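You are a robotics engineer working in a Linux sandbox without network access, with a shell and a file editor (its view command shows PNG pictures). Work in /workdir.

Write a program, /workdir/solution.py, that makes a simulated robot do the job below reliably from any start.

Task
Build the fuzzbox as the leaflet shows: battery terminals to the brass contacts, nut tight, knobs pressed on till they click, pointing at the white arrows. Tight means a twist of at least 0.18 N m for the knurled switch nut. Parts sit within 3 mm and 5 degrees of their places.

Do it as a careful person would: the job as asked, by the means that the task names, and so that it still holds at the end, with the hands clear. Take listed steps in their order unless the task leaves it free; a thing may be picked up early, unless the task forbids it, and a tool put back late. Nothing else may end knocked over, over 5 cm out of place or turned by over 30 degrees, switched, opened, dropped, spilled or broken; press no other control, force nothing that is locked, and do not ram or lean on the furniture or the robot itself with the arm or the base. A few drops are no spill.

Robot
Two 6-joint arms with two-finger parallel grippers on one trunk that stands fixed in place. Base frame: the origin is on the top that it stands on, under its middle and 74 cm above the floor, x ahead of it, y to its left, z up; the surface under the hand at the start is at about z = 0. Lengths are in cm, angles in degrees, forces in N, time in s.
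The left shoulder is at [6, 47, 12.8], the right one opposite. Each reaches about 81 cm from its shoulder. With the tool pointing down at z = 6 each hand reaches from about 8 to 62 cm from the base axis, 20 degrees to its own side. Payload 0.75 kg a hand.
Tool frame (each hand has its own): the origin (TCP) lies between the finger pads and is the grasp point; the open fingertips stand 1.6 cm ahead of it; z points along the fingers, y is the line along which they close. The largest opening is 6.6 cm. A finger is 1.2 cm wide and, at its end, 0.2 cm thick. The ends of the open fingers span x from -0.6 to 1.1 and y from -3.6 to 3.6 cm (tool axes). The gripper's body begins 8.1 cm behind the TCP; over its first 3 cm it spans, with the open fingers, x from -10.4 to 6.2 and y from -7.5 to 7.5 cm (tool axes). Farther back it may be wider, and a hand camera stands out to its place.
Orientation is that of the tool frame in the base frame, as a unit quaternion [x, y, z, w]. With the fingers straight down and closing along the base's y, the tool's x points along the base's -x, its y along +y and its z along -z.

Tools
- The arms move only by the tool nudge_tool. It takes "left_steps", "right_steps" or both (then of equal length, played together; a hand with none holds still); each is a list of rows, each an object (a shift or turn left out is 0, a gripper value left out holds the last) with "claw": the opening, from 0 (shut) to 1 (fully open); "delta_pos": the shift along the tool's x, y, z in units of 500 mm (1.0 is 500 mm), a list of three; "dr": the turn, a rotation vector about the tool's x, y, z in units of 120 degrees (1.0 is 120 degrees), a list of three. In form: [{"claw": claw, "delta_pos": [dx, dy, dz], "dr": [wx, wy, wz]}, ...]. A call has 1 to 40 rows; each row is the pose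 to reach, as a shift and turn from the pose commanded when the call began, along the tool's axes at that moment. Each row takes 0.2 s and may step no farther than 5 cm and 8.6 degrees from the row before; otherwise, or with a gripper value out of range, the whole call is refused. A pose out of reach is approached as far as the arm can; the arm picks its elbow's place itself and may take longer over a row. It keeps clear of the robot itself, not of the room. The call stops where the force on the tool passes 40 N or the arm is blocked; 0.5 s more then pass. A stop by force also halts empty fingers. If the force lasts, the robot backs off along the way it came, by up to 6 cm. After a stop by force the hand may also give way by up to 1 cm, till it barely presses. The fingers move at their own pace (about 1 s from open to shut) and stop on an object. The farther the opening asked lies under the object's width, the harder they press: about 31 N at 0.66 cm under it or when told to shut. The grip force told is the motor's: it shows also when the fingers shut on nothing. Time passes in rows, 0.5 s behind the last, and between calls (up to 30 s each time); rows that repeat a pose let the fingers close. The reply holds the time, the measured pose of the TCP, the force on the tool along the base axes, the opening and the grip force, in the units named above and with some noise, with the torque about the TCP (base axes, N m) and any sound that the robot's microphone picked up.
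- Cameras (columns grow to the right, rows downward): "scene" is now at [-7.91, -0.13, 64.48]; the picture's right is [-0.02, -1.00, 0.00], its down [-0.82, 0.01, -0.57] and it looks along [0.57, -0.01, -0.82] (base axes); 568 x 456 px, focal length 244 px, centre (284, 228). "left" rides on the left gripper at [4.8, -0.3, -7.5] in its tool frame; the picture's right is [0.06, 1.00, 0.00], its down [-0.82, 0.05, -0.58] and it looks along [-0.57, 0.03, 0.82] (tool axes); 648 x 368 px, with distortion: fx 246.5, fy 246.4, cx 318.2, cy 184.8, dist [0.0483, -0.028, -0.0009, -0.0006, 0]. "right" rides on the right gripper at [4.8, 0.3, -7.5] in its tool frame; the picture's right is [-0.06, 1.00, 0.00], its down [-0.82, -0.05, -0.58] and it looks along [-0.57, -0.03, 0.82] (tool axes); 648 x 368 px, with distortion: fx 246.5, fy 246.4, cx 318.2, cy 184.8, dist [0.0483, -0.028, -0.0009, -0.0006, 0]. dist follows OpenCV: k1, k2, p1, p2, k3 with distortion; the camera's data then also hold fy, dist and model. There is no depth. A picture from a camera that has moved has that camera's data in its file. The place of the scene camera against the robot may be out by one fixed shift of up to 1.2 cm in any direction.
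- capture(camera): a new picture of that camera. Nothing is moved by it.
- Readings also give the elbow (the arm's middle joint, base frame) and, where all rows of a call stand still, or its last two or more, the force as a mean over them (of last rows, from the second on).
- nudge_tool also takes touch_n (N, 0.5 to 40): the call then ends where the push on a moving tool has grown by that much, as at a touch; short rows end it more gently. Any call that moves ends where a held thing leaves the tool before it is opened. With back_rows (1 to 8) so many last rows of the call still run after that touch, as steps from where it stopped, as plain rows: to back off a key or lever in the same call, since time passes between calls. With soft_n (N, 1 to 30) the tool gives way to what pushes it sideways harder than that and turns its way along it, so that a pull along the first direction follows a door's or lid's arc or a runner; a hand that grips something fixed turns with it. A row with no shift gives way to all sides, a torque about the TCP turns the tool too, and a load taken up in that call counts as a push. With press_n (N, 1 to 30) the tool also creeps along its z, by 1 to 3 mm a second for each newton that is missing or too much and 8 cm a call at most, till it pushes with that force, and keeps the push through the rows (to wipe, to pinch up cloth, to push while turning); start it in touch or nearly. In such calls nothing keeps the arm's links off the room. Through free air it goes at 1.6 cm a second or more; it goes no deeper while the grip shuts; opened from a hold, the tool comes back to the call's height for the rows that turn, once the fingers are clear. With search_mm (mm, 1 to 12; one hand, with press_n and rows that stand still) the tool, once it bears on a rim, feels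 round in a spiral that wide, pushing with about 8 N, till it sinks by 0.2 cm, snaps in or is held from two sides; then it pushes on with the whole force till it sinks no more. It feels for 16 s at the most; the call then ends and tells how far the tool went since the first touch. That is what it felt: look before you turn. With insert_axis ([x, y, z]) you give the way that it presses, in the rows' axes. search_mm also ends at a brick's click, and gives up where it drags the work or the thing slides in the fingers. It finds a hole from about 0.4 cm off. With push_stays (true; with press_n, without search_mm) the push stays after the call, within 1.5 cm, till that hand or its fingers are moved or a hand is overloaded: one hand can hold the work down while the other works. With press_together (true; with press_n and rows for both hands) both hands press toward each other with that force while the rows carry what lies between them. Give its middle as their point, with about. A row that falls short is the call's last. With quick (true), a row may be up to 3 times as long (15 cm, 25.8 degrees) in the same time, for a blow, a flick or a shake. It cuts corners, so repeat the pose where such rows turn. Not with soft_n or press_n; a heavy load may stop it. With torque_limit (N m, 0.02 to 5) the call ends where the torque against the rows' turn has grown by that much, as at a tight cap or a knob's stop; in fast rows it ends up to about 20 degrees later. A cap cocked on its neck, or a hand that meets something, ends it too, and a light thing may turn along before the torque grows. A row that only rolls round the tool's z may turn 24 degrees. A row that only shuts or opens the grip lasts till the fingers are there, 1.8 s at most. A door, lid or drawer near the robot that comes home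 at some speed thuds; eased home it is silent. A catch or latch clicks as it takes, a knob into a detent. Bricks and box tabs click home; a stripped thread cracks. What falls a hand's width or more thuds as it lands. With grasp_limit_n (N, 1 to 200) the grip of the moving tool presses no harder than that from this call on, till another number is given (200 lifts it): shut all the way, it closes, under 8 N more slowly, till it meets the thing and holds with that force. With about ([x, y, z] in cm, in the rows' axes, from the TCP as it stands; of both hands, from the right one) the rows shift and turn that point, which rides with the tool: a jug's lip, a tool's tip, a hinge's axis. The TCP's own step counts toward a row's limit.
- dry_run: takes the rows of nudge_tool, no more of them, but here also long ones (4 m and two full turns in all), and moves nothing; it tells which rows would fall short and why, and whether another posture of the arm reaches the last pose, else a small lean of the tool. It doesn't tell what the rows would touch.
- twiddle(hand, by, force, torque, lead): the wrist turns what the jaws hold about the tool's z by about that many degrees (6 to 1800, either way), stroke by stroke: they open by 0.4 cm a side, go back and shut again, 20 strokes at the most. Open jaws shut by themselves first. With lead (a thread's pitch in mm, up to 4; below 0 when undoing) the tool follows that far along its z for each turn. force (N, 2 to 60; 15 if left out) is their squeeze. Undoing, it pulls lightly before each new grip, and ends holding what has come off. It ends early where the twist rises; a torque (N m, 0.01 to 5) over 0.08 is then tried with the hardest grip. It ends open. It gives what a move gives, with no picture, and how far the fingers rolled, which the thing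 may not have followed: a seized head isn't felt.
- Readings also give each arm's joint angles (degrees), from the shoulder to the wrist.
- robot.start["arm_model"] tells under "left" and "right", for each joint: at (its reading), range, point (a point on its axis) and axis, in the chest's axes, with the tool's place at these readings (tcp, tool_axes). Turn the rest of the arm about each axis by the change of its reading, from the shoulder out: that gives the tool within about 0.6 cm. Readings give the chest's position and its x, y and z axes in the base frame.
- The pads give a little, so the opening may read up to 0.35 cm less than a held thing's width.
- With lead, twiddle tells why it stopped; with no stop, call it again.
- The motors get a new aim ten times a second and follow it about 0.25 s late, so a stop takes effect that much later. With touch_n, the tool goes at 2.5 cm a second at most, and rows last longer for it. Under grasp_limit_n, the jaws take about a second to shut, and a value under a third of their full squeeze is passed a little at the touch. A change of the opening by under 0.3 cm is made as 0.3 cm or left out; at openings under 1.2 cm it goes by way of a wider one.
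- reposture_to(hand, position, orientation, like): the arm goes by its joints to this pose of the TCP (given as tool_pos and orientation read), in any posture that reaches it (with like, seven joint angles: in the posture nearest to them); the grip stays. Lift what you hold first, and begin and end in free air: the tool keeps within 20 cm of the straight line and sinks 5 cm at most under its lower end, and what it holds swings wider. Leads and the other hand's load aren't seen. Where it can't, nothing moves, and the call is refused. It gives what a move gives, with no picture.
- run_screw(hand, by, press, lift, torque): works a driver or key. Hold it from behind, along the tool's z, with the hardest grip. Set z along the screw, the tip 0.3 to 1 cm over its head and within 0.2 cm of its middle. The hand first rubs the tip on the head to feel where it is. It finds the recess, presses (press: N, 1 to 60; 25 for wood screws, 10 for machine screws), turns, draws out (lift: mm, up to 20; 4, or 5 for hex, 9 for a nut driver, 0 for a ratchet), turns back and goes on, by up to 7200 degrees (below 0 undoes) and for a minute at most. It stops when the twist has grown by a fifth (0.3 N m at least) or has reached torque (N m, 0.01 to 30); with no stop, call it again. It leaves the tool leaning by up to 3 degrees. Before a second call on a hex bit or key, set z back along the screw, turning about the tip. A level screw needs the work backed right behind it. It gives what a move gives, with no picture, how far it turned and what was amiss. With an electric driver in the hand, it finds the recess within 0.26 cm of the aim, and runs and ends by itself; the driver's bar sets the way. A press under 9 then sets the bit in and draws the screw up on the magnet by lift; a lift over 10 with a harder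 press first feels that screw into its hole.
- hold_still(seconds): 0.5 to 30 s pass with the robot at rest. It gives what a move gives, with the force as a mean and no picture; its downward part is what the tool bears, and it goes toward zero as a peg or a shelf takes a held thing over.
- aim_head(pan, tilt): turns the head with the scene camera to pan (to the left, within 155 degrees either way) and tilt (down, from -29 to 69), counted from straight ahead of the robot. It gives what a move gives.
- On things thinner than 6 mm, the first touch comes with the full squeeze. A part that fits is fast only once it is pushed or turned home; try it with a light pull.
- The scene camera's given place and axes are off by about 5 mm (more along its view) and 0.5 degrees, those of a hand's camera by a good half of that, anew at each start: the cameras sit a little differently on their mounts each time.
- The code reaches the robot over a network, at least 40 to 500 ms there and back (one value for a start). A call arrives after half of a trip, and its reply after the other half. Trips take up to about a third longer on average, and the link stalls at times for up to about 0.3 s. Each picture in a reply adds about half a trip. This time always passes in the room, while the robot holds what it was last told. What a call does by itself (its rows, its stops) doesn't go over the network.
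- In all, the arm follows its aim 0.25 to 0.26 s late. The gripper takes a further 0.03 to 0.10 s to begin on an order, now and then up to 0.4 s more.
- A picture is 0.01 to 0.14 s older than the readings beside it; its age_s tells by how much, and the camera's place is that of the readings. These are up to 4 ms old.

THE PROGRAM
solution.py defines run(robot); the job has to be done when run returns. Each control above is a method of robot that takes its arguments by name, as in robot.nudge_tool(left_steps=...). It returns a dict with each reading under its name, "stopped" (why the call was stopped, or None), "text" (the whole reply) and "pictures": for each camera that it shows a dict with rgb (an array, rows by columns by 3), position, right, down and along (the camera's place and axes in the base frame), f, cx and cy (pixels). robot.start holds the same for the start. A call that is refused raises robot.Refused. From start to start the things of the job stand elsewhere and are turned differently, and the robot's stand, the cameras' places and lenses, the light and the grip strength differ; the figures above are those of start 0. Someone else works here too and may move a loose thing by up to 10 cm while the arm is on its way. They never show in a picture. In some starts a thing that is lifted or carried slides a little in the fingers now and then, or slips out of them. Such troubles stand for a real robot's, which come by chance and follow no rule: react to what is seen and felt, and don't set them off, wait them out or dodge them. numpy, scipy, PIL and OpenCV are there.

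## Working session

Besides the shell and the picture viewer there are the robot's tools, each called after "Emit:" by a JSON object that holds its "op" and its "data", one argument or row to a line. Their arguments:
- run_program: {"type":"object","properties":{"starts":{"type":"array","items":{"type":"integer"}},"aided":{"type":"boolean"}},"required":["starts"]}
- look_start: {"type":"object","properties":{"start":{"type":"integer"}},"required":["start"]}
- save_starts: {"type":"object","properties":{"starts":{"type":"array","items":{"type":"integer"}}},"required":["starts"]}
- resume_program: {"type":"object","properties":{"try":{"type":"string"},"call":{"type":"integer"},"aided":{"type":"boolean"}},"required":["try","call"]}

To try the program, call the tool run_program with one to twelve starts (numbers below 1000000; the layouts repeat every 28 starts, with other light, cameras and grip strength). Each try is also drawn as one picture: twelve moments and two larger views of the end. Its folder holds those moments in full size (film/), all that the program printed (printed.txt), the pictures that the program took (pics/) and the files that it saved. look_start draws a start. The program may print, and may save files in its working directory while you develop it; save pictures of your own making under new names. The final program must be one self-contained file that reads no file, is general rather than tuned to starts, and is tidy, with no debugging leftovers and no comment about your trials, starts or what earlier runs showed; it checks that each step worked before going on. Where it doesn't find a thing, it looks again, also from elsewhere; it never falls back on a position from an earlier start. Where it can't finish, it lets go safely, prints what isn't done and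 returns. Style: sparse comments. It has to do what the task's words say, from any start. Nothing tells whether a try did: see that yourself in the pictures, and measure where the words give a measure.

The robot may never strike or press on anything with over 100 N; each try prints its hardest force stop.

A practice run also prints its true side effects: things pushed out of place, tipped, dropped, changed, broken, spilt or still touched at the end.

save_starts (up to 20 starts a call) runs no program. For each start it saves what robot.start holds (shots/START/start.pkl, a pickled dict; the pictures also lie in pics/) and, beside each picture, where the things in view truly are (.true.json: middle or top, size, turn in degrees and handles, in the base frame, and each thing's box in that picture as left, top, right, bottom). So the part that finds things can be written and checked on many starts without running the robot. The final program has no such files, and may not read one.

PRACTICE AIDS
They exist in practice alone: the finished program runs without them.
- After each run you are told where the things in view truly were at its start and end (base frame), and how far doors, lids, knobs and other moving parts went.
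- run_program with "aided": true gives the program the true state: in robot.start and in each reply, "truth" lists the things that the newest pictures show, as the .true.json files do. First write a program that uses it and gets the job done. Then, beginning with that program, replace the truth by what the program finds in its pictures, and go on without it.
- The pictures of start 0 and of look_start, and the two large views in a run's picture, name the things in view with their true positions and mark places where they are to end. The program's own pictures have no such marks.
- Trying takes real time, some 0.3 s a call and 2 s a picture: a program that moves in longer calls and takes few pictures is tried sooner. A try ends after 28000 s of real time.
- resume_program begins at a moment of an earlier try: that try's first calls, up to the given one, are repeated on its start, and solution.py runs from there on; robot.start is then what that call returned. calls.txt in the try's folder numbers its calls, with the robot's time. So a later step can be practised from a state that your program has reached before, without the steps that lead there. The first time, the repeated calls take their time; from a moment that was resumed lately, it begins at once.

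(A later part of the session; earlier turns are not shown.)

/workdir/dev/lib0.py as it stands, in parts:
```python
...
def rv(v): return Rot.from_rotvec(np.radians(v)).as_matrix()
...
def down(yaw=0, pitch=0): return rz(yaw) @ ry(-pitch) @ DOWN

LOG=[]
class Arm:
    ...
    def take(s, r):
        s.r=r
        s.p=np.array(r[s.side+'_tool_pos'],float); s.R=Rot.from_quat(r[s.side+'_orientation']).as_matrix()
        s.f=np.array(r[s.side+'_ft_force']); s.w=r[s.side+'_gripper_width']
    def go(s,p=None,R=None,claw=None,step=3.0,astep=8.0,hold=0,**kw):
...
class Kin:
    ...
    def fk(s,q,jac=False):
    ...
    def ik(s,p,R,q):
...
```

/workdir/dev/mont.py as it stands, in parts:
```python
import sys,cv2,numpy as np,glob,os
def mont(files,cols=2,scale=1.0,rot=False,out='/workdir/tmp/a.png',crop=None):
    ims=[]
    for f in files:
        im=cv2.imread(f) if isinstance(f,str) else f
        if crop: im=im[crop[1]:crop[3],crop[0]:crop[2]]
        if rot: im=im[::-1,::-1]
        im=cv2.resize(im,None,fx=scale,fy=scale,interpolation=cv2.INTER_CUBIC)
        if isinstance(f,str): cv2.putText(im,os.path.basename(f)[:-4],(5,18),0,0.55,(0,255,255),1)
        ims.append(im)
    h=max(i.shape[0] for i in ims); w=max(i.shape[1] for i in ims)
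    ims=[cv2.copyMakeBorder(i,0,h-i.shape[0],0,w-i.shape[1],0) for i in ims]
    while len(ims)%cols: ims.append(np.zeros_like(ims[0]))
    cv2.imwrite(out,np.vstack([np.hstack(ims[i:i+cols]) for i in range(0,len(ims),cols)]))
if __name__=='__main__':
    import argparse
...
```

Emit:
{"op": "run_program", "data": {
  "starts": [4]
}}

```text
start 4: the program ran to its end; ended at 39 s after 34 calls; force stops 0; side effects: none; picture: runs/005_start4/film.png
truly, at the start (base frame, cm): yellow pedal battery middle [35.0, 22.1, 2.0], turned -177.0 degrees; fuzz circuit board middle [26.5, -17.0, 3.6], turned -90.0 degrees; orange pedal cover middle [32.7, 29.5, 2.8], turned 4.0 degrees; knurled switch nut middle [38.5, 10.0, 1.7], turned -90.0 degrees; black pedal knob middle [37.5, -2.0, 2.0], turned -65.0 degrees; black pedal knob middle [41.9, -6.8, 2.0], turned 86.0 degrees; black pedal knob middle [38.6, -16.3, 2.0], turned -95.0 degrees; pedal base middle [27.5, 4.0, 4.1], turned -90.0 degrees; pedal parts board middle [34.0, 4.0, 1.1], turned -90.0 degrees; fuzzbox leaflet middle [60.0, 3.7, 13.3], turned -89.0 degrees; teal t-shirt middle [59.2, -34.8, 4.4], its own corners (two of the hem, then the upper outer ends) [[49.8, -35.6, 0.3], [60.2, -32.9, 0.2], [51.1, -47.6, 1.2], [52.3, -28.8, 0.1]], the middle of its top edge [70.2, -38.0, 0.5], 12% lying open
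truly, at the end (base frame, cm): yellow pedal battery middle [35.0, 22.1, 2.0], turned -177.0 degrees; fuzz circuit board middle [26.5, -17.0, 3.6], turned -90.0 degrees; orange pedal cover middle [32.7, 29.5, 2.8], turned 4.0 degrees; knurled switch nut middle [38.5, 10.0, 1.7], turned -90.0 degrees; black pedal knob middle [37.5, -2.0, 2.0], turned -65.0 degrees; black pedal knob middle [41.9, -6.8, 2.0], turned 86.0 degrees; black pedal knob middle [38.6, -16.3, 2.0], turned -95.0 degrees; pedal base middle [27.5, 4.0, 4.1], turned -90.0 degrees; pedal parts board middle [34.0, 4.0, 1.1], turned -90.0 degrees; fuzzbox leaflet middle [60.0, 3.7, 13.3], turned -89.0 degrees; teal t-shirt middle [59.2, -34.8, 4.4], its own corners (two of the hem, then the upper outer ends) [[49.8, -35.6, 0.3], [60.2, -32.9, 0.2], [51.1, -47.6, 1.2], [52.3, -28.8, 0.1]], the middle of its top edge [70.2, -38.0, 0.5], 12% lying open
 stop None []
   qc [-1. -1. -1. -1. -1. -1.] q [-1.13  0.24 -0.83 -1.24 -1.48 -1.29] [-1.2  0.3 -1.  -1.1 -1.3 -1.4] [-0.13, -0.12, 0.02]
left t 27.4 cmd [27.5  4.  16. ] err [ 0.28 -0.01 -0.44] [ 0.23 -0.34 -0.23] f [ 1.7 -1.6  1.8] w 6.6 stop None []
   qc [0. 0. 0. 0. 0. 0.] q [-0.12  0.39  0.21 -0.41 -0.55 -0.33] [-0.1  0.4  0.2 -0.3 -0.6 -0.3] [-0.14, -0.08, -0.02]
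left t 28.4 cmd [27.5  4.  16. ] err [ 0.26 -0.   -0.5 ] [ 0.34 -0.23 -0.23] f [ 2.  -2.5  1.3] w 6.6 stop None []
   qc [0. 0. 0. 0. 0. 0.] q [-0.13  0.48  0.18 -0.36 -0.46 -0.34] [-0.1  0.4  0.3 -0.3 -0.6 -0.3] [-0.09, -0.06, -0.01]
left t 29.5 cmd [23.39  4.51 12.17] err [ 0.25 -0.08 -0.13] [-0.39 -0.27  0.13] f [ 0.2 -1.2  1.6] w 6.6 stop None []
   qc [3. 3. 3. 3. 3. 3.] q [2.8  3.05 3.11 2.9  2.37 2.91] [2.8 3.  3.1 3.  2.4 2.9] [-0.16, -0.09, 0.0]
left t 30.7 cmd [27.5  4.  16. ] err [-0.39  0.26 -2.53] [3.44 1.95 0.11] f [ 0.1 -0.4 -2.1] w 6.6 stop None []
   qc [0. 0. 0. 0. 0. 0.] q [0.19 2.61 0.7  0.22 0.64 0.29] [0.2 2.6 0.7 0.2 0.7 0.3] [0.12, 0.1, 0.03]
left t 31.9 cmd [31.51  4.13 20.33] err [-0.32 -0.02 -2.77] [3.24 1.9  0.16] f [ 0.2 -0.7 -2.9] w 6.6 stop None []
   qc [-3. -3. -3. -3. -3. -3.] q [-2.66 -0.46 -2.04 -3.   -2.72 -2.51] [-2.6 -0.5 -1.9 -3.  -2.7 -2.6] [0.12, 0.13, -0.03]
left t 33.0 cmd [27.5  4.  16. ] err [ 0.25 -0.16 -0.09] [-0.23 -0.11  0.23] f [ 1.  -0.1  1.2] w 6.6 stop None []
   qc [0. 0. 0. 0. 0. 0.] q [-0.18  0.38 -0.44  0.   -0.2   0.05] [-0.2  0.4 -0.4 -0.  -0.2 -0.1] [-0.15, -0.11, 0.02]
clock: 38.8
left_tool_pos: [27.59, 3.91, 15.67]
left_orientation: [-0.001, 1.0, 0.002, -0.002]
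left_ft_force: [0.4, 1.1, 0.5]
left_mean force: [0.16, 0.03, 1.23]
left_wrist_torque: [-0.08, -0.02, -0.01]
left_gripper_width: 6.6
left_gripper_force: 0.1
left_joint angles: [63.3, 25.6, 0.0, 67.5, 0.2, 87.2, 63.4]
left_elbow: [14.22, 30.6, 37.31]
right_tool_pos: [29.91, -30.2, 25.17]
right_orientation: [0.001, 1.0, 0.003, -0.004]
right_ft_force: [0.8, 0.4, 0.1]
right_mean force: [1.3, 1.05, 0.07]
right_wrist_torque: [0.0, 0.0, 0.03]
right_gripper_width: 6.6
right_gripper_force: 0.1
right_joint angles: [34.8, -12.5, 0.0, 99.2, 0.5, 93.5, 34.8]
right_elbow: [5.4, -47.4, 43.41]
chest position: [-0.01, 0.01, 12.79]
chest axes: [[1.0, 0.0, 0.0], [0.0, 1.0, 0.0], [0.0, 0.0, 1.0]]
head pan, tilt: [1.4, 58.5]
every row is in reach
left hand would fall short: row 1 (row 1: the arm is stretched; short by 35.5 cm and 0.0 degrees; no clear posture reaches the last pose from here)
```

```bash
cd /workdir; cat runs/005*/printed.txt | sed 's/cmd.*err/err/; s/w 6.6.*//' | cut -c1-200
```

```text
right t 2.5 err [0.16 0.17 0.05] [0.23 0.34 0.11] f [3.7 3.  1.8] 
clock: 4.0
left_tool_pos: [27.42, 4.43, 15.4]
left_orientation: [0.001, 1.0, 0.01, -0.003]
left_ft_force: [-2.3, 5.8, -1.3]
left_wrist_torque: [0.13, 0.08, -0.03]
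left_gripper_width: 6.6
left_gripper_force: 0.1
left_joint angles: [63.3, 25.1, 0.0, 68.8, -0.1, 87.3, 63.2]
left_elbow: [14.08, 30.81, 37.41]
right_tool_pos: [30.1, -29.98, 25.01]
right_orientation: [0.0, 1.0, 0.002, -0.003]
right_ft_force: [3.5, 3.1, 0.8]
right_wrist_torque: [-0.02, -0.12, -0.03]
right_gripper_width: 6.6
right_gripper_force: 0.0
right_joint angles: [34.9, -11.9, 0.0, 98.9, 0.5, 93.3, 34.9]
right_elbow: [5.69, -47.2, 43.42]
chest position: [-0.01, 0.01, 12.79]
chest axes: [[1.0, 0.0, 0.0], [0.0, 1.0, 0.0], [0.0, 0.0, 1.0]]
head pan, tilt: [1.4, 58.5]
[6.34248094e+01 2.50781045e+01 6.77457805e+01 4.00740528e-02
 8.71984597e+01 6.33736536e+01] [63.3 25.1 68.8 -0.1 87.3 63.2]
left t 4.9 err [ 0.11  0.19 -0.32] [ 0.36 -0.09 -0.02] f [ 0.5 -0.4  1.4] 
   qc [0.3 0.3 0.3 0.3 0.3 0.3] q [ 0.19  0.3   0.93  0.05 -0.05  0.18] [0.2 0.3 0.9 0.1 0.  0.1] [0.09, -0.02, 0.03]
left t 5.9 err [ 0.09  0.06 -0.27] [ 0.02 -0.07 -0.03] f [-0.5  0.6  0.1] 
   qc [0.6 0.6 0.6 0.6 0.6 0.6] q [0.5  0.61 1.11 0.53 0.07 0.47] [0.6 0.6 1.1 0.5 0.1 0.4] [-0.14, -0.1, -0.02]
left t 6.9 err [ 0.11 -0.02 -0.2 ] [ 0.02 -0.26 -0.06] f [-0.2 -0.9  1.5] 
   qc [0.9 0.9 0.9 0.9 0.9 0.9] q [0.89 1.   1.11 0.66 0.49 0.85] [0.9 1.  1.2 0.7 0.5 0.8] [-0.12, -0.1, 0.03]
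left t 7.8 err [ 0.2  -0.01 -0.12] [-0.11  0.02 -0.18] f [ 1.2 -1.4  2.1] 
   qc [1.2 1.2 1.2 1.2 1.2 1.2] q [0.97 1.37 1.15 1.23 1.   0.78] [1.  1.3 1.3 1.2 0.9 0.9] [-0.15, -0.09, 0.01]
left t 8.8 err [ 0.16  0.02 -0.19] [-0.01 -0.17 -0.1 ] f [0.1 1.1 0.6] 
   qc [1.5 1.5 1.5 1.5 1.5 1.5] q [1.38 1.59 1.71 1.34 1.13 1.29] [1.4 1.5 1.9 1.4 1.  1.2] [-0.13, -0.08, -0.04]
left t 9.8 err [ 0.23  0.06 -0.25] [ 0.2  -0.11 -0.13] f [-0.9  0.7  1.4] 
   qc [1.8 1.8 1.8 1.8 1.8 1.8] q [1.6  2.07 1.85 1.59 1.63 1.5 ] [1.6 2.1 1.9 1.6 1.6 1.5] [-0.16, -0.11, 0.0]
left t 10.8 err [ 0.26 -0.07 -0.21] [-0.05 -0.27 -0.15] f [ 0.6 -1.6  0.7] 
   qc [2.1 2.1 2.1 2.1 2.1 2.1] q [1.95 2.42 1.97 1.85 1.76 1.82] [2.  2.4 2.  1.9 1.7 1.8] [-0.11, -0.07, -0.02]
left t 11.8 err [ 0.24 -0.08 -0.19] [-0.21 -0.31 -0.17] f [0.3 0.  1.9] 
   qc [2.4 2.4 2.4 2.4 2.4 2.4] q [2.27 2.59 2.42 2.17 1.88 2.1 ] [2.3 2.6 2.5 2.3 1.9 2.1] [-0.1, -0.09, -0.02]
left t 12.7 err [ 0.21 -0.07 -0.3 ] [-0.09 -0.09 -0.05] f [-0.4 -0.8  1.3] 
   qc [2.4 2.4 2.4 2.4 2.4 2.4] q [2.22 2.73 2.43 2.33 1.93 2.16] [2.3 2.7 2.5 2.3 1.9 2.1] [-0.13, -0.09, -0.01]
left t 13.7 err [-0.19  0.12 -0.73] [ 0.97  0.53 -0.16] f [-2.4  5.1 -1.5] 
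   qc [2.1 2.1 2.1 2.1 2.1 2.1] q [2.22 2.76 2.52 2.18 2.13 2.05] [2.3 2.8 2.5 2.2 2.2 2.1] [-0.03, 0.0, 0.03]
left t 14.7 err [-0.25  0.21 -0.98] [ 1.58  0.81 -0.14] f [-2.   4.9 -1.6] 
   qc [1.8 1.8 1.8 1.8 1.8 1.8] q [1.94 2.79 2.2  1.88 2.19 1.8 ] [2.  2.8 2.3 1.9 2.2 1.8] [0.07, 0.03, 0.01]
left t 15.7 err [-0.26  0.16 -1.13] [ 1.72  1.1  -0.11] f [-1.2  2.7 -1.1] 
   qc [1.5 1.5 1.5 1.5 1.5 1.5] q [1.59 2.78 1.72 1.77 2.03 1.47] [1.6 2.8 1.7 1.8 2.1 1.4] [0.15, 0.09, 0.01]
left t 16.6 err [-0.25  0.18 -1.5 ] [ 2.07  1.16 -0.2 ] f [-1.3  3.3 -1.1] 
   qc [1.2 1.2 1.2 1.2 1.2 1.2] q [1.32 2.79 1.61 1.36 1.57 1.1 ] [1.4 2.7 1.7 1.4 1.5 1.2] [0.07, 0.1, -0.06]
left t 17.6 err [-0.28  0.12 -1.69] [ 2.19  1.12 -0.07] f [-1.8  1.8 -2.5] 
   qc [0.9 0.9 0.9 0.9 0.9 0.9] q [1.11 2.66 1.37 0.97 1.12 1.04] [1.2 2.7 1.3 1.  1.3 1. ] [0.05, 0.07, 0.02]
left t 18.5 err [-0.31  0.2  -1.99] [ 2.77  1.43 -0.16] f [-1.1  1.7 -1.5] 
   qc [0.6 0.6 0.6 0.6 0.6 0.6] q [0.8  2.73 1.07 0.68 1.11 0.64] [0.8 2.7 1.1 0.8 1.1 0.6] [0.15, 0.07, 0.03]
left t 19.5 err [-0.25  0.16 -2.25] [ 2.88  1.63 -0.14] f [-0.2  0.3 -3.2] 
   qc [0.3 0.3 0.3 0.3 0.3 0.3] q [0.41 2.73 0.76 0.49 0.71 0.26] [0.4 2.7 0.9 0.5 0.6 0.2] [0.07, 0.11, 0.05]
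left t 20.5 err [-0.22  0.08 -2.43] [ 2.86  1.72 -0.11] f [-0.9  0.6 -2.7] 
   qc [0. 0. 0. 0. 0. 0.] q [ 0.09  2.63  0.44  0.26  0.25 -0.05] [ 0.1  2.6  0.5  0.3  0.3 -0.1] [0.04, 0.02, -0.01]
left t 21.4 err [-0.22  0.14 -2.66] [ 3.19  1.82 -0.09] f [-0.8 -1.2 -3.1] 
   qc [-0.3 -0.3 -0.3 -0.3 -0.3 -0.3] q [-0.22  2.48  0.33 -0.12 -0.04 -0.32] [-0.2  2.5  0.4 -0.   0.  -0.4] [0.13, 0.11, 0.0]
left t 22.5 err [-0.24  0.07 -2.54] [ 3.16  1.58 -0.07] f [ 1.3 -1.9 -1.7] 
   qc [-0.6 -0.6 -0.6 -0.6 -0.6 -0.6] q [-0.37  2.11 -0.13 -0.63 -0.24 -0.44] [-0.3  2.1 -0.  -0.6 -0.3 -0.5] [0.13, 0.08, 0.03]
left t 23.5 err [-0.26  0.08 -2.65] [ 3.35  1.93 -0.16] f [ 0.3 -1.6 -2.2] 
   qc [-1. -1. -1. -1. -1. -1.] q [-0.83  1.86 -0.59 -0.84 -0.41 -1.01] [-0.8  1.8 -0.5 -0.8 -0.5 -1. ] [0.13, 0.09, 0.02]
left t 24.5 err [-0.23  0.07 -2.76] [ 3.06  1.98 -0.12] f [-0.1 -0.5 -2.3] 
   qc [-2. -2. -2. -2. -2. -2.] q [-1.91  0.56 -0.99 -1.72 -1.94 -2.04] [-1.9  0.5 -0.9 -1.6 -2.  -2. ] [0.1, 0.09, 0.02]
left t 25.4 err [-0.2   0.07 -2.59] [ 2.72  1.87 -0.13] f [ 0.2 -2.3 -1.5] 
   qc [-2. -2. -2. -2. -2. -2.] q [-1.97  0.3  -0.88 -1.65 -2.14 -2.1 ] [-1.9  0.3 -0.9 -1.7 -2.1 -2.1] [0.12, 0.11, 0.0]
left t 26.4 err [ 0.27 -0.08 -1.14] [ 0.94  0.21 -0.17] f [ 2.  -1.4  1.3] 
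   qc [-1. -1. -1. -1. -1. -1.] q [-1.13  0.24 -0.83 -1.24 -1.48 -1.29] [-1.2  0.3 -1.  -1.1 -1.3 -1.4] [-0.13, -0.12, 0.02]
left t 27.4 err [ 0.28 -0.01 -0.44] [ 0.23 -0.34 -0.23] f [ 1.7 -1.6  1.8] 
   qc [0. 0. 0. 0. 0. 0.] q [-0.12  0.39  0.21 -0.41 -0.55 -0.33] [-0.1  0.4  0.2 -0.3 -0.6 -0.3] [-0.14, -0.08, -0.02]
left t 28.4 err [ 0.26 -0.   -0.5 ] [ 0.34 -0.23 -0.23] f [ 2.  -2.5  1.3] 
   qc [0. 0. 0. 0. 0. 0.] q [-0.13  0.48  0.18 -0.36 -0.46 -0.34] [-0.1  0.4  0.3 -0.3 -0.6 -0.3] [-0.09, -0.06, -0.01]
left t 29.5 err [ 0.25 -0.08 -0.13] [-0.39 -0.27  0.13] f [ 0.2 -1.2  1.6] 
   qc [3. 3. 3. 3. 3. 3.] q [2.8  3.05 3.11 2.9  2.37 2.91] [2.8 3.  3.1 3.  2.4 2.9] [-0.16, -0.09, 0.0]
left t 30.7 err [-0.39  0.26 -2.53] [3.44 1.95 0.11] f [ 0.1 -0.4 -2.1] 
   qc [0. 0. 0. 0. 0. 0.] q [0.19 2.61 0.7  0.22 0.64 0.29] [0.2 2.6 0.7 0.2 0.7 0.3] [0.12, 0.1, 0.03]
left t 31.9 err [-0.32 -0.02 -2.77] [3.24 1.9  0.16] f [ 0.2 -0.7 -2.9] 
   qc [-3. -3. -3. -3. -3. -3.] q [-2.66 -0.46 -2.04 -3.   -2.72 -2.51] [-2.6 -0.5 -1.9 -3.  -2.7 -2.6] [0.12, 0.13, -0.03]
left t 33.0 err [ 0.25 -0.16 -0.09] [-0.23 -0.11  0.23] f [ 1.  -0.1  1.2] 
   qc [0. 0. 0. 0. 0. 0.] q [-0.18  0.38 -0.44  0.   -0.2   0.05] [-0.2  0.4 -0.4 -0.  -0.2 -0.1] [-0.15, -0.11, 0.02]
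clock: 38.8
left_tool_pos: [27.59, 3.91, 15.67]
left_orientation: [-0.001, 1.0, 0.002, -0.002]
left_ft_force: [0.4, 1.1, 0.5]
left_mean force: [0.16, 0.03, 1.23]
left_wrist_torque: [-0.08, -0.02, -0.01]
left_gripper_width: 6.6
left_gripper_force: 0.1
left_joint angles: [63.3, 25.6, 0.0, 67.5, 0.2, 87.2, 63.4]
left_elbow: [14.22, 30.6, 37.31]
right_tool_pos: [29.91, -30.2, 25.17]
right_orientation: [0.001, 1.0, 0.003, -0.004]
right_ft_force: [0.8, 0.4, 0.1]
right_mean force: [1.3, 1.05, 0.07]
right_wrist_torque: [0.0, 0.0, 0.03]
right_gripper_width: 6.6
right_gripper_force: 0.1
right_joint angles: [34.8, -12.5, 0.0, 99.2, 0.5, 93.5, 34.8]
right_elbow: [5.4, -47.4, 43.41]
chest position: [-0.01, 0.01, 12.79]
chest axes: [[1.0, 0.0, 0.0], [0.0, 1.0, 0.0], [0.0, 0.0, 1.0]]
head pan, tilt: [1.4, 58.5]
every row is in reach
left hand would fall short: row 1 (row 1: the arm is stretched; short by 35.5 cm and 0.0 degrees; no clear posture reaches the last pose from here)
```

```bash
cd /workdir; cat > tmp/an1.py <<'EOF'
import sys; sys.path.insert(0,'dev')
from lib0 import *
np.set_printoptions(precision=2,suppress=True,linewidth=200)
st=pickle.load(open('shots/4/start.pkl','rb')); K=Kin(st,'left')
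out=pickle.load(open('runs/005_start4/log.pkl','rb'))
print(np.array(st['arm_model']['left']['point']))
for qc,r in out:
    q=np.array(r['left_joint angles'])[K.IDX]
    q=K.ik(np.array(r['left_tool_pos']),Rot.from_quat(r['left_orientation']).as_matrix(),q)
    p,R,J=K.fk(q,True)
    Jm=J.copy(); Jm[:3]*=0.01*180/np.pi
    tau=Jm.T@np.r_[r['left_ft_force'],r['left_wrist_torque']]
    print(qc-q,tau)
EOF
python3 tmp/an1.py
```

```text
[[ 6.   47.   -4.8 ]
 [ 6.   47.    0.  ]
 [ 6.   47.    0.  ]
 [ 9.38 43.12 30.15]
 [21.93 28.69 36.02]
 [28.2  21.48 38.95]
 [28.15 21.55 28.47]]
[ 0.11  0.   -0.63  0.25  0.35  0.12] [-0.16 -0.58 -0.47 -0.11 -0.04  0.03]
[ 0.1  -0.01 -0.51  0.07  0.53  0.13] [ 0.11 -0.23 -0.03  0.01 -0.02 -0.02]
[ 0.01 -0.1  -0.21  0.24  0.41  0.05] [ 0.24 -0.85 -0.75  0.08 -0.28  0.03]
[ 0.23 -0.17  0.05 -0.03  0.2   0.42] [-0.24 -1.14 -1.18 -0.1  -0.5   0.01]
[ 0.12 -0.09 -0.21  0.16  0.37  0.21] [-0.22 -0.44 -0.1  -0.13  0.05 -0.04]
[ 0.2  -0.27 -0.05  0.21  0.17  0.3 ] [ 0.25 -0.85 -0.34  0.08  0.04 -0.  ]
[ 0.15 -0.32  0.13  0.25  0.34  0.28] [ 0.07 -0.45 -0.73  0.01 -0.45 -0.02]
[ 0.13 -0.19 -0.02  0.23  0.52  0.3 ] [-0.11 -1.01 -0.68 -0.08 -0.11 -0.02]
[ 0.18 -0.33 -0.03  0.07  0.47  0.24] [ 0.33 -0.76 -0.64  0.12 -0.23 -0.01]
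[-0.12 -0.66 -0.42 -0.08 -0.03  0.05] [0.05 0.68 1.73 0.02 1.05 0.03]
[-0.14 -0.99 -0.4  -0.08 -0.39 -0.  ] [-0.08  0.83  1.77 -0.06  1.08  0.01]
[-0.09 -1.28 -0.22 -0.27 -0.53  0.03] [-0.02  0.69  1.18 -0.    0.74  0.01]
[-0.12 -1.59 -0.41 -0.16 -0.37  0.1 ] [-0.03  0.62  1.25 -0.    0.79 -0.06]
[-0.21 -1.76 -0.47 -0.07 -0.22 -0.14] [0.39 1.25 1.34 0.2  0.51 0.02]
[-0.2  -2.13 -0.47 -0.08 -0.51 -0.04] [0.09 0.87 1.06 0.05 0.54 0.03]
[-0.11 -2.43 -0.46 -0.19 -0.41  0.04] [-0.03  1.63  1.1   0.08  0.14  0.05]
[-0.09 -2.63 -0.44 -0.26 -0.25  0.05] [ 0.27  1.33  1.04  0.1   0.2  -0.01]
[-0.08 -2.78 -0.63 -0.18 -0.26  0.02] [ 0.6   1.66  0.9   0.29 -0.01 -0.  ]
[-0.23 -2.71 -0.47  0.03 -0.36 -0.16] [-0.17  1.01  0.14 -0.04 -0.31  0.03]
[-0.17 -2.86 -0.41 -0.16 -0.59  0.01] [ 0.21  1.25  0.46  0.12 -0.16  0.02]
[-0.09 -2.56 -1.01 -0.28 -0.06  0.04] [0.14 1.27 0.76 0.11 0.07 0.02]
[-0.03 -2.3  -1.12 -0.35  0.14  0.1 ] [ 0.47  0.97  0.18  0.23 -0.25 -0.  ]
[ 0.13 -1.24 -0.17  0.24  0.48  0.29] [-0.56 -0.73 -1.03 -0.27 -0.61  0.02]
[ 0.12 -0.39 -0.21  0.41  0.55  0.33] [-0.36 -0.97 -1.18 -0.17 -0.6  -0.02]
[ 0.13 -0.48 -0.18  0.36  0.46  0.34] [-0.31 -0.65 -1.18 -0.15 -0.73 -0.01]
[ 0.2  -0.05 -0.11  0.1   0.63  0.09] [ 0.13 -0.93 -0.9   0.06 -0.37 -0.01]
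[-0.19 -2.61 -0.7  -0.22 -0.64 -0.29] [0.01 1.16 0.66 0.05 0.04 0.03]
[-0.34 -2.54 -0.96 -0.   -0.28 -0.49] [ 0.12  1.64  0.95  0.12  0.08 -0.03]
[ 0.18 -0.38  0.44 -0.    0.2  -0.05] [-0.43 -0.75 -0.66 -0.2  -0.29  0.02]
```

```bash
cd /workdir; cat dev/lib0.py | sed 's/^        print(s.side,.*$//' > solution.py; cat >> solution.py <<'EOF'

def run(robot):
    np.set_printoptions(precision=2,suppress=True,linewidth=200)
    L=Arm(robot,'left'); R=Arm(robot,'right')
    out=[]
    R.go([30,-30,25],down(0))
    r=robot.reposture_to(hand='left',position=[27.5,4,16],orientation=[0,1,0,0])
    L.take(r); L.cp=np.array([27.5,4,16.]); L.cR=down(0)
    K=Kin(robot.start,'left')
    def q(): return K.ik(L.p,L.R,np.array(L.r['left_joint angles'])[K.IDX])
    qc=K.ik(L.cp,L.cR,q()); q0=qc.copy()
    def goq(qq,tag,**kw):
        p,Rm=K.fk(qq); r=L.go(p,Rm,**kw)
        print(tag,r['clock'],qq-q0,q()-qq,L.p)
        out.append((tag,qq.copy(),r))
    goq(q0-3,'pre'); goq(q0,'a')
    for i in range(6):
        r=robot.hold_still(seconds=0.5*2**(i//2)); L.take(r); print('hold',r['clock'],q()-q0,L.p)
    for i in range(8): goq(q0,'null')
    for i in range(3): goq(q0,'null5',hold=5)
    mid=np.array([0,-1.2,-.3,0,0,0])
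    for i in range(6): goq(q0+mid,'mid')
    for k in range(5):
        goq(q0-3,'pre'); goq(q0,'again')
    for k in range(5):
        goq(q0-3,'pre'); goq(q0,'again slow',step=.5,hold=3)
    for j in range(6):
        e=np.zeros(6); e[j]=1
        goq(q0-3,'pre'); goq(q0,'again')
        for d in (.2,.4,.6,.8): goq(q0+mid*(1-e)+d*e,'j%d'%j)
    pickle.dump(out,open('log.pkl','wb'))
EOF
```

```text
(no output)
```

Emit:
{"op": "run_program", "data": {
  "starts": [4]
}}

```text
start 4: the program ran to its end; ended at 112 s after 83 calls; force stops 0; side effects: none; picture: runs/006_start4/film.png
truly, at the start (base frame, cm): yellow pedal battery middle [35.0, 22.1, 2.0], turned -177.0 degrees; fuzz circuit board middle [26.5, -17.0, 3.6], turned -90.0 degrees; orange pedal cover middle [32.7, 29.5, 2.8], turned 4.0 degrees; knurled switch nut middle [38.5, 10.0, 1.7], turned -90.0 degrees; black pedal knob middle [37.5, -2.0, 2.0], turned -65.0 degrees; black pedal knob middle [41.9, -6.8, 2.0], turned 86.0 degrees; black pedal knob middle [38.6, -16.3, 2.0], turned -95.0 degrees; pedal base middle [27.5, 4.0, 4.1], turned -90.0 degrees; pedal parts board middle [34.0, 4.0, 1.1], turned -90.0 degrees; fuzzbox leaflet middle [60.0, 3.7, 13.3], turned -89.0 degrees; teal t-shirt middle [59.2, -34.8, 4.4], its own corners (two of the hem, then the upper outer ends) [[49.8, -35.6, 0.3], [60.2, -32.9, 0.2], [51.1, -47.6, 1.2], [52.3, -28.8, 0.1]], the middle of its top edge [70.2, -38.0, 0.5], 12% lying open
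truly, at the end (base frame, cm): yellow pedal battery middle [35.0, 22.1, 2.0], turned -177.0 degrees; fuzz circuit board middle [26.5, -17.0, 3.6], turned -90.0 degrees; orange pedal cover middle [32.7, 29.5, 2.8], turned 4.0 degrees; knurled switch nut middle [38.5, 10.0, 1.7], turned -90.0 degrees; black pedal knob middle [37.5, -2.0, 2.0], turned -65.0 degrees; black pedal knob middle [41.9, -6.8, 2.0], turned 86.0 degrees; black pedal knob middle [38.6, -16.3, 2.0], turned -95.0 degrees; pedal base middle [27.5, 4.0, 4.1], turned -90.0 degrees; pedal parts board middle [34.0, 4.0, 1.1], turned -90.0 degrees; fuzzbox leaflet middle [60.0, 3.7, 13.3], turned -89.0 degrees; teal t-shirt middle [59.2, -34.8, 4.4], its own corners (two of the hem, then the upper outer ends) [[49.8, -35.6, 0.3], [60.2, -32.9, 0.2], [51.1, -47.6, 1.2], [52.3, -28.8, 0.1]], the middle of its top edge [70.2, -38.0, 0.5], 12% lying open
  4.01 15.68]
j1 85.6 [ 0.   0.6 -0.3  0.   0.   0. ] [-0.18  0.62  0.01 -0.11  0.3  -0.18] [27.7   4.03 15.13]
j1 86.5 [ 0.   0.8 -0.3  0.   0.   0. ] [-0.18  0.44 -0.01 -0.11  0.3  -0.17] [27.7   4.02 15.12]
pre 87.9 [-3. -3. -3. -3. -3. -3.] [0.2  2.63 0.53 0.18 0.57 0.09] [31.27  4.09 17.71]
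again 89.0 [0. 0. 0. 0. 0. 0.] [-0.02  0.49 -0.92 -0.36  0.12  0.  ] [27.77  3.77 16.07]
j2 90.0 [ 0.  -1.2  0.2  0.   0.   0. ] [ 0.12  1.75 -0.99 -0.1   0.44  0.12] [27.52  3.82 15.95]
j2 91.0 [ 0.  -1.2  0.4  0.   0.   0. ] [ 0.11  1.75 -0.46 -0.05  0.38  0.11] [27.4   4.04 15.57]
j2 92.0 [ 0.  -1.2  0.6  0.   0.   0. ] [ 0.13  1.73 -0.24 -0.05  0.24  0.14] [27.33  4.13 15.37]
j2 93.0 [ 0.  -1.2  0.8  0.   0.   0. ] [ 0.12  1.76 -0.04 -0.05  0.07  0.12] [27.3   4.22 15.14]
pre 94.1 [-3. -3. -3. -3. -3. -3.] [0.23 2.65 0.63 0.12 0.55 0.25] [31.25  4.11 17.64]
again 95.4 [0. 0. 0. 0. 0. 0.] [-0.27  0.16 -0.19 -0.1  -0.27 -0.26] [27.81  3.96 15.97]
j3 96.3 [ 0.  -1.2 -0.3  0.2  0.   0. ] [-0.11  1.5   0.16 -0.3   0.04 -0.11] [27.64  4.01 15.82]
j3 97.3 [ 0.  -1.2 -0.3  0.4  0.   0. ] [-0.02  1.49  0.09 -0.5   0.13 -0.02] [27.57  3.98 15.87]
j3 98.3 [ 0.  -1.2 -0.3  0.6  0.   0. ] [ 0.03  1.51 -0.01 -0.19  0.46  0.01] [27.34  3.95 15.9 ]
j3 99.2 [ 0.  -1.2 -0.3  0.8  0.   0. ] [-0.04  1.47  0.04  0.02  0.4   0.04] [27.26  3.91 15.91]
pre 100.4 [-3. -3. -3. -3. -3. -3.] [ 0.05  2.52  0.7   0.3   0.56 -0.05] [31.31  4.19 17.71]
again 101.6 [0. 0. 0. 0. 0. 0.] [-0.35  0.29 -0.44 -0.15 -0.05 -0.34] [27.9   3.98 15.99]
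j4 102.5 [ 0.  -1.2 -0.3  0.   0.2  0. ] [-0.26  1.58 -0.16 -0.05  0.24 -0.26] [27.73  4.07 15.92]
j4 103.5 [ 0.  -1.2 -0.3  0.   0.4  0. ] [-0.2   1.62 -0.24 -0.1   0.18 -0.19] [27.69  4.07 15.93]
j4 104.5 [ 0.  -1.2 -0.3  0.   0.6  0. ] [-0.23  1.58 -0.14 -0.   -0.03 -0.23] [27.67  4.1  15.91]
j4 105.5 [ 0.  -1.2 -0.3  0.   0.8  0. ] [-0.21  1.58 -0.1  -0.   -0.01 -0.21] [27.61  4.17 15.89]
pre 106.6 [-3. -3. -3. -3. -3. -3.] [0.16 2.92 0.16 0.23 0.81 0.04] [31.32  4.04 17.66]
again 107.8 [0. 0. 0. 0. 0. 0.] [-0.02  0.58 -0.91 -0.31  0.18 -0.01] [27.75  3.78 15.99]
j5 108.8 [ 0.  -1.2 -0.3  0.   0.   0.2] [ 0.04  1.8  -0.53 -0.15  0.54 -0.16] [27.59  3.87 15.93]
j5 109.7 [ 0.  -1.2 -0.3  0.   0.   0.4] [ 0.04  1.72 -0.42 -0.1   0.41 -0.01] [27.57  3.86 15.94]
j5 110.7 [ 0.  -1.2 -0.3  0.   0.   0.6] [ 0.05  1.74 -0.47 -0.1   0.44 -0.2 ] [27.57  3.85 15.95]
j5 111.7 [ 0.  -1.2 -0.3  0.   0.   0.8] [ 0.03  1.76 -0.5   0.    0.5  -0.2 ] [27.55  3.85 15.95]
```

```bash
cd /workdir; grep -v ^pre runs/006*/printed.txt | head -36
```

```text
a 6.3 [0. 0. 0. 0. 0. 0.] [ 0.02  0.    0.34 -0.36 -0.65 -0.07] [27.64  3.96 15.82]
hold 7.6 [ 0.07 -0.01  0.53 -0.31 -0.68 -0.03] [27.56  3.99 15.73]
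hold 8.8 [ 0.04 -0.02  0.63 -0.21 -0.71 -0.07] [27.54  4.01 15.69]
hold 10.6 [ 0.04  0.01  0.7  -0.26 -0.7  -0.06] [27.54  4.04 15.63]
hold 12.3 [ 0.04  0.09  0.66 -0.21 -0.59 -0.07] [27.52  4.05 15.58]
hold 15.1 [ 0.05  0.19  0.61 -0.15 -0.5  -0.06] [27.49  4.05 15.52]
hold 17.8 [ 0.07  0.18  0.76 -0.21 -0.53 -0.03] [27.47  4.09 15.45]
null 18.8 [0. 0. 0. 0. 0. 0.] [ 0.07  0.18  0.78 -0.21 -0.55 -0.03] [27.47  4.09 15.44]
null 19.8 [0. 0. 0. 0. 0. 0.] [ 0.08  0.17  0.83 -0.21 -0.59 -0.02] [27.46  4.09 15.42]
null 20.7 [0. 0. 0. 0. 0. 0.] [ 0.03  0.2   0.83 -0.1  -0.57 -0.08] [27.46  4.1  15.4 ]
null 21.7 [0. 0. 0. 0. 0. 0.] [ 0.06  0.22  0.82 -0.1  -0.57 -0.04] [27.44  4.08 15.39]
null 22.7 [0. 0. 0. 0. 0. 0.] [ 0.06  0.22  0.85 -0.1  -0.61 -0.04] [27.44  4.08 15.37]
null 23.7 [0. 0. 0. 0. 0. 0.] [ 0.1   0.29  0.76 -0.15 -0.48 -0.01] [27.43  4.08 15.36]
null 24.6 [0. 0. 0. 0. 0. 0.] [ 0.09  0.28  0.82 -0.15 -0.53 -0.01] [27.43  4.09 15.34]
null 25.6 [0. 0. 0. 0. 0. 0.] [ 0.08  0.24  0.89 -0.15 -0.56 -0.03] [27.43  4.11 15.34]
null5 27.6 [0. 0. 0. 0. 0. 0.] [ 0.09  0.23  0.93 -0.15 -0.6  -0.01] [27.42  4.11 15.32]
null5 29.6 [0. 0. 0. 0. 0. 0.] [ 0.07  0.35  0.79 -0.1  -0.43 -0.04] [27.42  4.11 15.29]
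null5 31.5 [0. 0. 0. 0. 0. 0.] [ 0.07  0.38  0.8  -0.1  -0.45 -0.03] [27.42  4.1  15.27]
mid 32.5 [ 0.  -1.2 -0.3  0.   0.   0. ] [ 0.09  1.51  0.86  0.15 -0.15 -0.03] [27.32  4.07 15.45]
mid 33.5 [ 0.  -1.2 -0.3  0.   0.   0. ] [ 0.12  1.51  0.81  0.05 -0.15 -0.  ] [27.34  4.06 15.48]
mid 34.5 [ 0.  -1.2 -0.3  0.   0.   0. ] [ 0.11  1.46  0.84  0.1  -0.24 -0.01] [27.34  4.04 15.5 ]
mid 35.4 [ 0.  -1.2 -0.3  0.   0.   0. ] [ 0.11  1.48  0.75  0.1  -0.17 -0.01] [27.34  4.03 15.53]
mid 36.4 [ 0.  -1.2 -0.3  0.   0.   0. ] [ 0.11  1.51  0.67  0.1  -0.11 -0.01] [27.35  4.02 15.55]
mid 37.4 [ 0.  -1.2 -0.3  0.   0.   0. ] [ 0.1   1.56  0.47  0.1   0.03 -0.02] [27.37  4.   15.61]
again 39.7 [0. 0. 0. 0. 0. 0.] [-0.24  0.09  0.06 -0.2  -0.51 -0.  ] [27.82  3.98 15.89]
again 42.0 [0. 0. 0. 0. 0. 0.] [-0.16  0.24 -0.23 -0.31 -0.16 -0.03] [27.79  3.97 15.92]
again 44.4 [0. 0. 0. 0. 0. 0.] [-0.13  0.17 -0.31 -0.41 -0.07  0.01] [27.79  3.98 16.02]
again 46.8 [0. 0. 0. 0. 0. 0.] [-0.04  0.06 -0.15 -0.31 -0.06 -0.02] [27.66  3.99 16.03]
again 49.1 [0. 0. 0. 0. 0. 0.] [-0.04  0.46 -0.75 -0.26  0.02 -0.03] [27.74  3.79 16.  ]
again slow 54.3 [0. 0. 0. 0. 0. 0.] [-0.08  0.44 -0.08 -0.21 -0.21 -0.07] [27.68  3.95 15.67]
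again slow 59.2 [0. 0. 0. 0. 0. 0.] [-0.09  0.23 -0.06 -0.21 -0.27  0.03] [27.69  3.95 15.84]
again slow 64.2 [0. 0. 0. 0. 0. 0.] [-0.08  0.47 -0.19 -0.   -0.02  0.03] [27.61  3.94 15.71]
again slow 69.1 [0. 0. 0. 0. 0. 0.] [-0.07  0.3  -0.28 -0.05 -0.18  0.16] [27.65  3.87 15.89]
again slow 74.1 [0. 0. 0. 0. 0. 0.] [-0.03  0.33 -0.   -0.1  -0.13  0.21] [27.58  3.97 15.72]
again 76.4 [0. 0. 0. 0. 0. 0.] [-0.03  0.23  0.13 -0.15 -0.56  0.1 ] [27.64  3.89 15.74]
j0 77.4 [ 0.2 -1.2 -0.3  0.   0.   0. ] [-0.01  1.41  0.59 -0.1  -0.3   0.08] [27.39  3.94 15.67]
```

```bash
cd /workdir; cat >> dev/lib0.py <<'EOF'

CAMP=np.array([4.8,0,-7.5])
def view(target,dist,yaw,elev,side_off=0,ang=12):
    """tool pose whose camera sees target at distance dist, ray 'ang' deg off tool z, from elevation elev"""
    R=down(yaw,90-elev-ang)
    ray=R@np.array([-np.sin(np.radians(ang)),0,np.cos(np.radians(ang))])
    cam=np.array(target,float)-dist*ray
    return cam-R@CAMP,R

class Arm2(Arm):
    def __init__(s,robot,side):
        super().__init__(robot,side); s.K=Kin(robot.start,side); s.qc=s.q(); s.hist=[]
    def q(s): return np.array(s.r[s.side+'_joint angles'])[Kin.IDX]
    def sync(s,p,R):
        r=s.robot.reposture_to(hand=s.side,position=list(map(float,p)),orientation=list(Rot.from_matrix(R).as_quat()))
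        s.take(r); s.cp=np.array(p,float); s.cR=R; s.qc=s.K.ik(s.cp,s.cR,s.q())
    def ok(s,p,R):
        q=s.qc.copy(); w=Rot.from_matrix(s.cR.T@R).as_rotvec(degrees=True)
        for t in np.linspace(0,1,9)[1:]:
            pt=s.cp+(np.array(p)-s.cp)*t; q=s.K.ik(pt,s.cR@rv(w*t),q)
            if np.linalg.norm(s.K.fk(q)[0]-pt)>.01 or (q<s.K.rng[:,0]+3).any() or (q>s.K.rng[:,1]-3).any() or q[2]<10 or abs(q[4])<8: return None
        return q
    def mv(s,p,R,**kw):
        q=s.ok(p,R)
        if q is None: print('unreachable',np.round(p,1)); return False
        q0=s.q(); s.go(p,R,**kw); s.qc=q
        LOG.append(dict(kind='move',side=s.side,qc=q.copy(),q0=q0,r=s.r)); return True
    def shot(s,tag=''):
        r=s.robot.capture(camera=s.side)
        LOG.append(dict(kind='pic',side=s.side,tag=tag,pic=r['pictures'][s.side],r=s.r,truth=r.get('truth')))
EOF
cat dev/lib0.py | sed 's/^        print(s.side,.*$/        if r["stopped"] or np.linalg.norm(s.p-p)>4: print("!!",r["stopped"],p,s.p)/' > solution.py; cat >> solution.py <<'EOF'

def run(robot):
    L=Arm2(robot,'left'); R=Arm2(robot,'right')
    R.sync([30,-30,25],down(0)); L.sync([30,25,25],down(0))
    def tour(A,name,tg,views,zmin):
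        for dist,yaw,elev in views:
            p,Rm=view(tg,dist,yaw,elev)
            while p[2]<zmin: dist+=.5; p,Rm=view(tg,dist,yaw,elev)
            top=max(p[2],A.cp[2],zmin+2)
            if A.ok(p,Rm) is None: print('skip',name,dist,yaw,elev); continue
            A.mv([A.cp[0],A.cp[1],top],A.cR); A.mv([p[0],p[1],top],Rm)
            if A.mv(p,Rm): A.shot(f'{name} {dist} {yaw} {elev}')
    V=[(14,0,85),(14,0,65),(14,0,45),(14,-45,65),(14,-45,40),(14,-90,85),(14,-90,60),(14,-90,35),(14,-135,60),(14,-135,40),(14,-170,60),(14,-90,70),(14,0,70),(14,45,70),(14,90,75),(14,0,70)]
    tour(L,'base',[27.5,4,2.5],V,10)
    tour(L,'holder',[27.5,9,2.5],[(12,0,80),(12,0,50),(12,-90,80),(12,-90,50),(12,0,70),(12,70,70),(12,0,70)],8.5)
    tour(L,'cover',[32.7,29.5,4],[(14,0,85),(14,0,60),(14,-45,50),(14,-90,85),(14,-90,55),(14,-135,50),(14,-60,70),(14,0,70),(14,70,70),(14,0,70)],7.5)
    tour(L,'batt',[35,22,2],[(11,0,85),(11,0,55),(11,-90,80),(11,-135,55),(11,-170,55),(11,-90,70),(11,0,70),(11,60,60),(11,0,70)],6.5)
    tour(L,'nut',[38.5,10,2],[(11,0,80),(11,-45,60),(11,-90,45)],5)
    L.mv([38,12,15],down(-45)); L.mv([30,30,25],down(0))
    V=[(d,-y,e) for d,y,e in V]
    tour(R,'pcb',[26.5,-17,3],V,7.5)
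    tour(R,'base',[27.5,2,2.5],V+[(14,0,25),(14,45,25),(14,90,25),(14,45,70)],10)
    tour(R,'knob',[37.5,-2,2],[(11,0,80),(11,45,60),(11,90,45),(11,45,70)],5.5)
    R.mv([30,-10,18],down(0)); R.mv([30,-30,25],down(0))
    pickle.dump(LOG,open('log.pkl','wb'))
EOF
```

```text
(no output)
```

Emit:
{"op": "run_program", "data": {
  "starts": [4],
  "aided": true
}}

```text
start 4: the program ran to its end; ended at 392 s after 340 calls; force stops 0; side effects: none; picture: runs/007_start4/film.png
truly, at the start (base frame, cm): yellow pedal battery middle [35.0, 22.1, 2.0], turned -177.0 degrees; fuzz circuit board middle [26.5, -17.0, 3.6], turned -90.0 degrees; orange pedal cover middle [32.7, 29.5, 2.8], turned 4.0 degrees; knurled switch nut middle [38.5, 10.0, 1.7], turned -90.0 degrees; black pedal knob middle [37.5, -2.0, 2.0], turned -65.0 degrees; black pedal knob middle [41.9, -6.8, 2.0], turned 86.0 degrees; black pedal knob middle [38.6, -16.3, 2.0], turned -95.0 degrees; pedal base middle [27.5, 4.0, 4.1], turned -90.0 degrees; pedal parts board middle [34.0, 4.0, 1.1], turned -90.0 degrees; fuzzbox leaflet middle [60.0, 3.7, 13.3], turned -89.0 degrees; teal t-shirt middle [59.2, -34.8, 4.4], its own corners (two of the hem, then the upper outer ends) [[49.8, -35.6, 0.3], [60.2, -32.9, 0.2], [51.1, -47.6, 1.2], [52.3, -28.8, 0.1]], the middle of its top edge [70.2, -38.0, 0.5], 12% lying open
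truly, at the end (base frame, cm): yellow pedal battery middle [35.0, 22.1, 2.0], turned -177.0 degrees; fuzz circuit board middle [26.5, -17.0, 3.6], turned -90.0 degrees; orange pedal cover middle [32.7, 29.5, 2.8], turned 4.0 degrees; knurled switch nut middle [38.5, 10.0, 1.7], turned -90.0 degrees; black pedal knob middle [37.5, -2.0, 2.0], turned -65.0 degrees; black pedal knob middle [41.9, -6.8, 2.0], turned 86.0 degrees; black pedal knob middle [38.6, -16.3, 2.0], turned -95.0 degrees; teal t-shirt middle [59.2, -34.8, 4.4], its own corners (two of the hem, then the upper outer ends) [[49.8, -35.6, 0.3], [60.2, -32.9, 0.2], [51.1, -47.6, 1.2], [52.3, -28.8, 0.1]], the middle of its top edge [70.2, -38.0, 0.5], 12% lying open; pedal base middle [27.5, 4.0, 4.1], turned -90.0 degrees; pedal parts board middle [34.0, 4.0, 1.1], turned -90.0 degrees; fuzzbox leaflet middle [60.0, 3.7, 13.3], turned -89.0 degrees
unreachable [27.5  4.5 12. ]
unreachable [27.5  4.5 12. ]
skip base 19.5 90 25
```

```bash
cd /workdir; cat runs/007*/printed.txt; cat > tmp/v1.py <<'EOF'
import sys; sys.path.insert(0,'dev')
from lib0 import *; from mont import mont
LOG=pickle.load(open('runs/007_start4/log.pkl','rb'))
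P=[e for e in LOG if e['kind']=='pic']
def show(idx,out,crop=(150,0,500,230),s=1.3,c=4):
    ims=[]
    for i in idx:
        im=P[i]['pic']['rgb'][crop[1]:crop[3],crop[0]:crop[2],::-1].copy()
        im=cv2.resize(im,None,fx=s,fy=s,interpolation=cv2.INTER_CUBIC)
        cv2.putText(im,f"{i} {P[i]['tag']}",(5,15),0,.5,(0,255,255),1); ims.append(im)
    mont(ims,c,out=out)
if __name__=='__main__':
    print([(i,e['tag']) for i,e in enumerate(P) if i==0 or e['tag'][:3]!=P[i-1]['tag'][:3]],len(P))
    show(range(0,23),'tmp/a.png')
EOF
python3 tmp/v1.py
```

```text
unreachable [27.5  4.5 12. ]
unreachable [27.5  4.5 12. ]
skip base 19.5 90 25
[(0, 'base 16.0 0 85'), (16, 'holder 14.0 0 80'), (23, 'cover 14 0 85'), (33, 'batt 13.0 0 85'), (42, 'nut 11 0 80'), (45, 'pcb 14 0 85'), (61, 'base 16.0 0 85'), (80, 'knob 11.5 0 80')] 84
```

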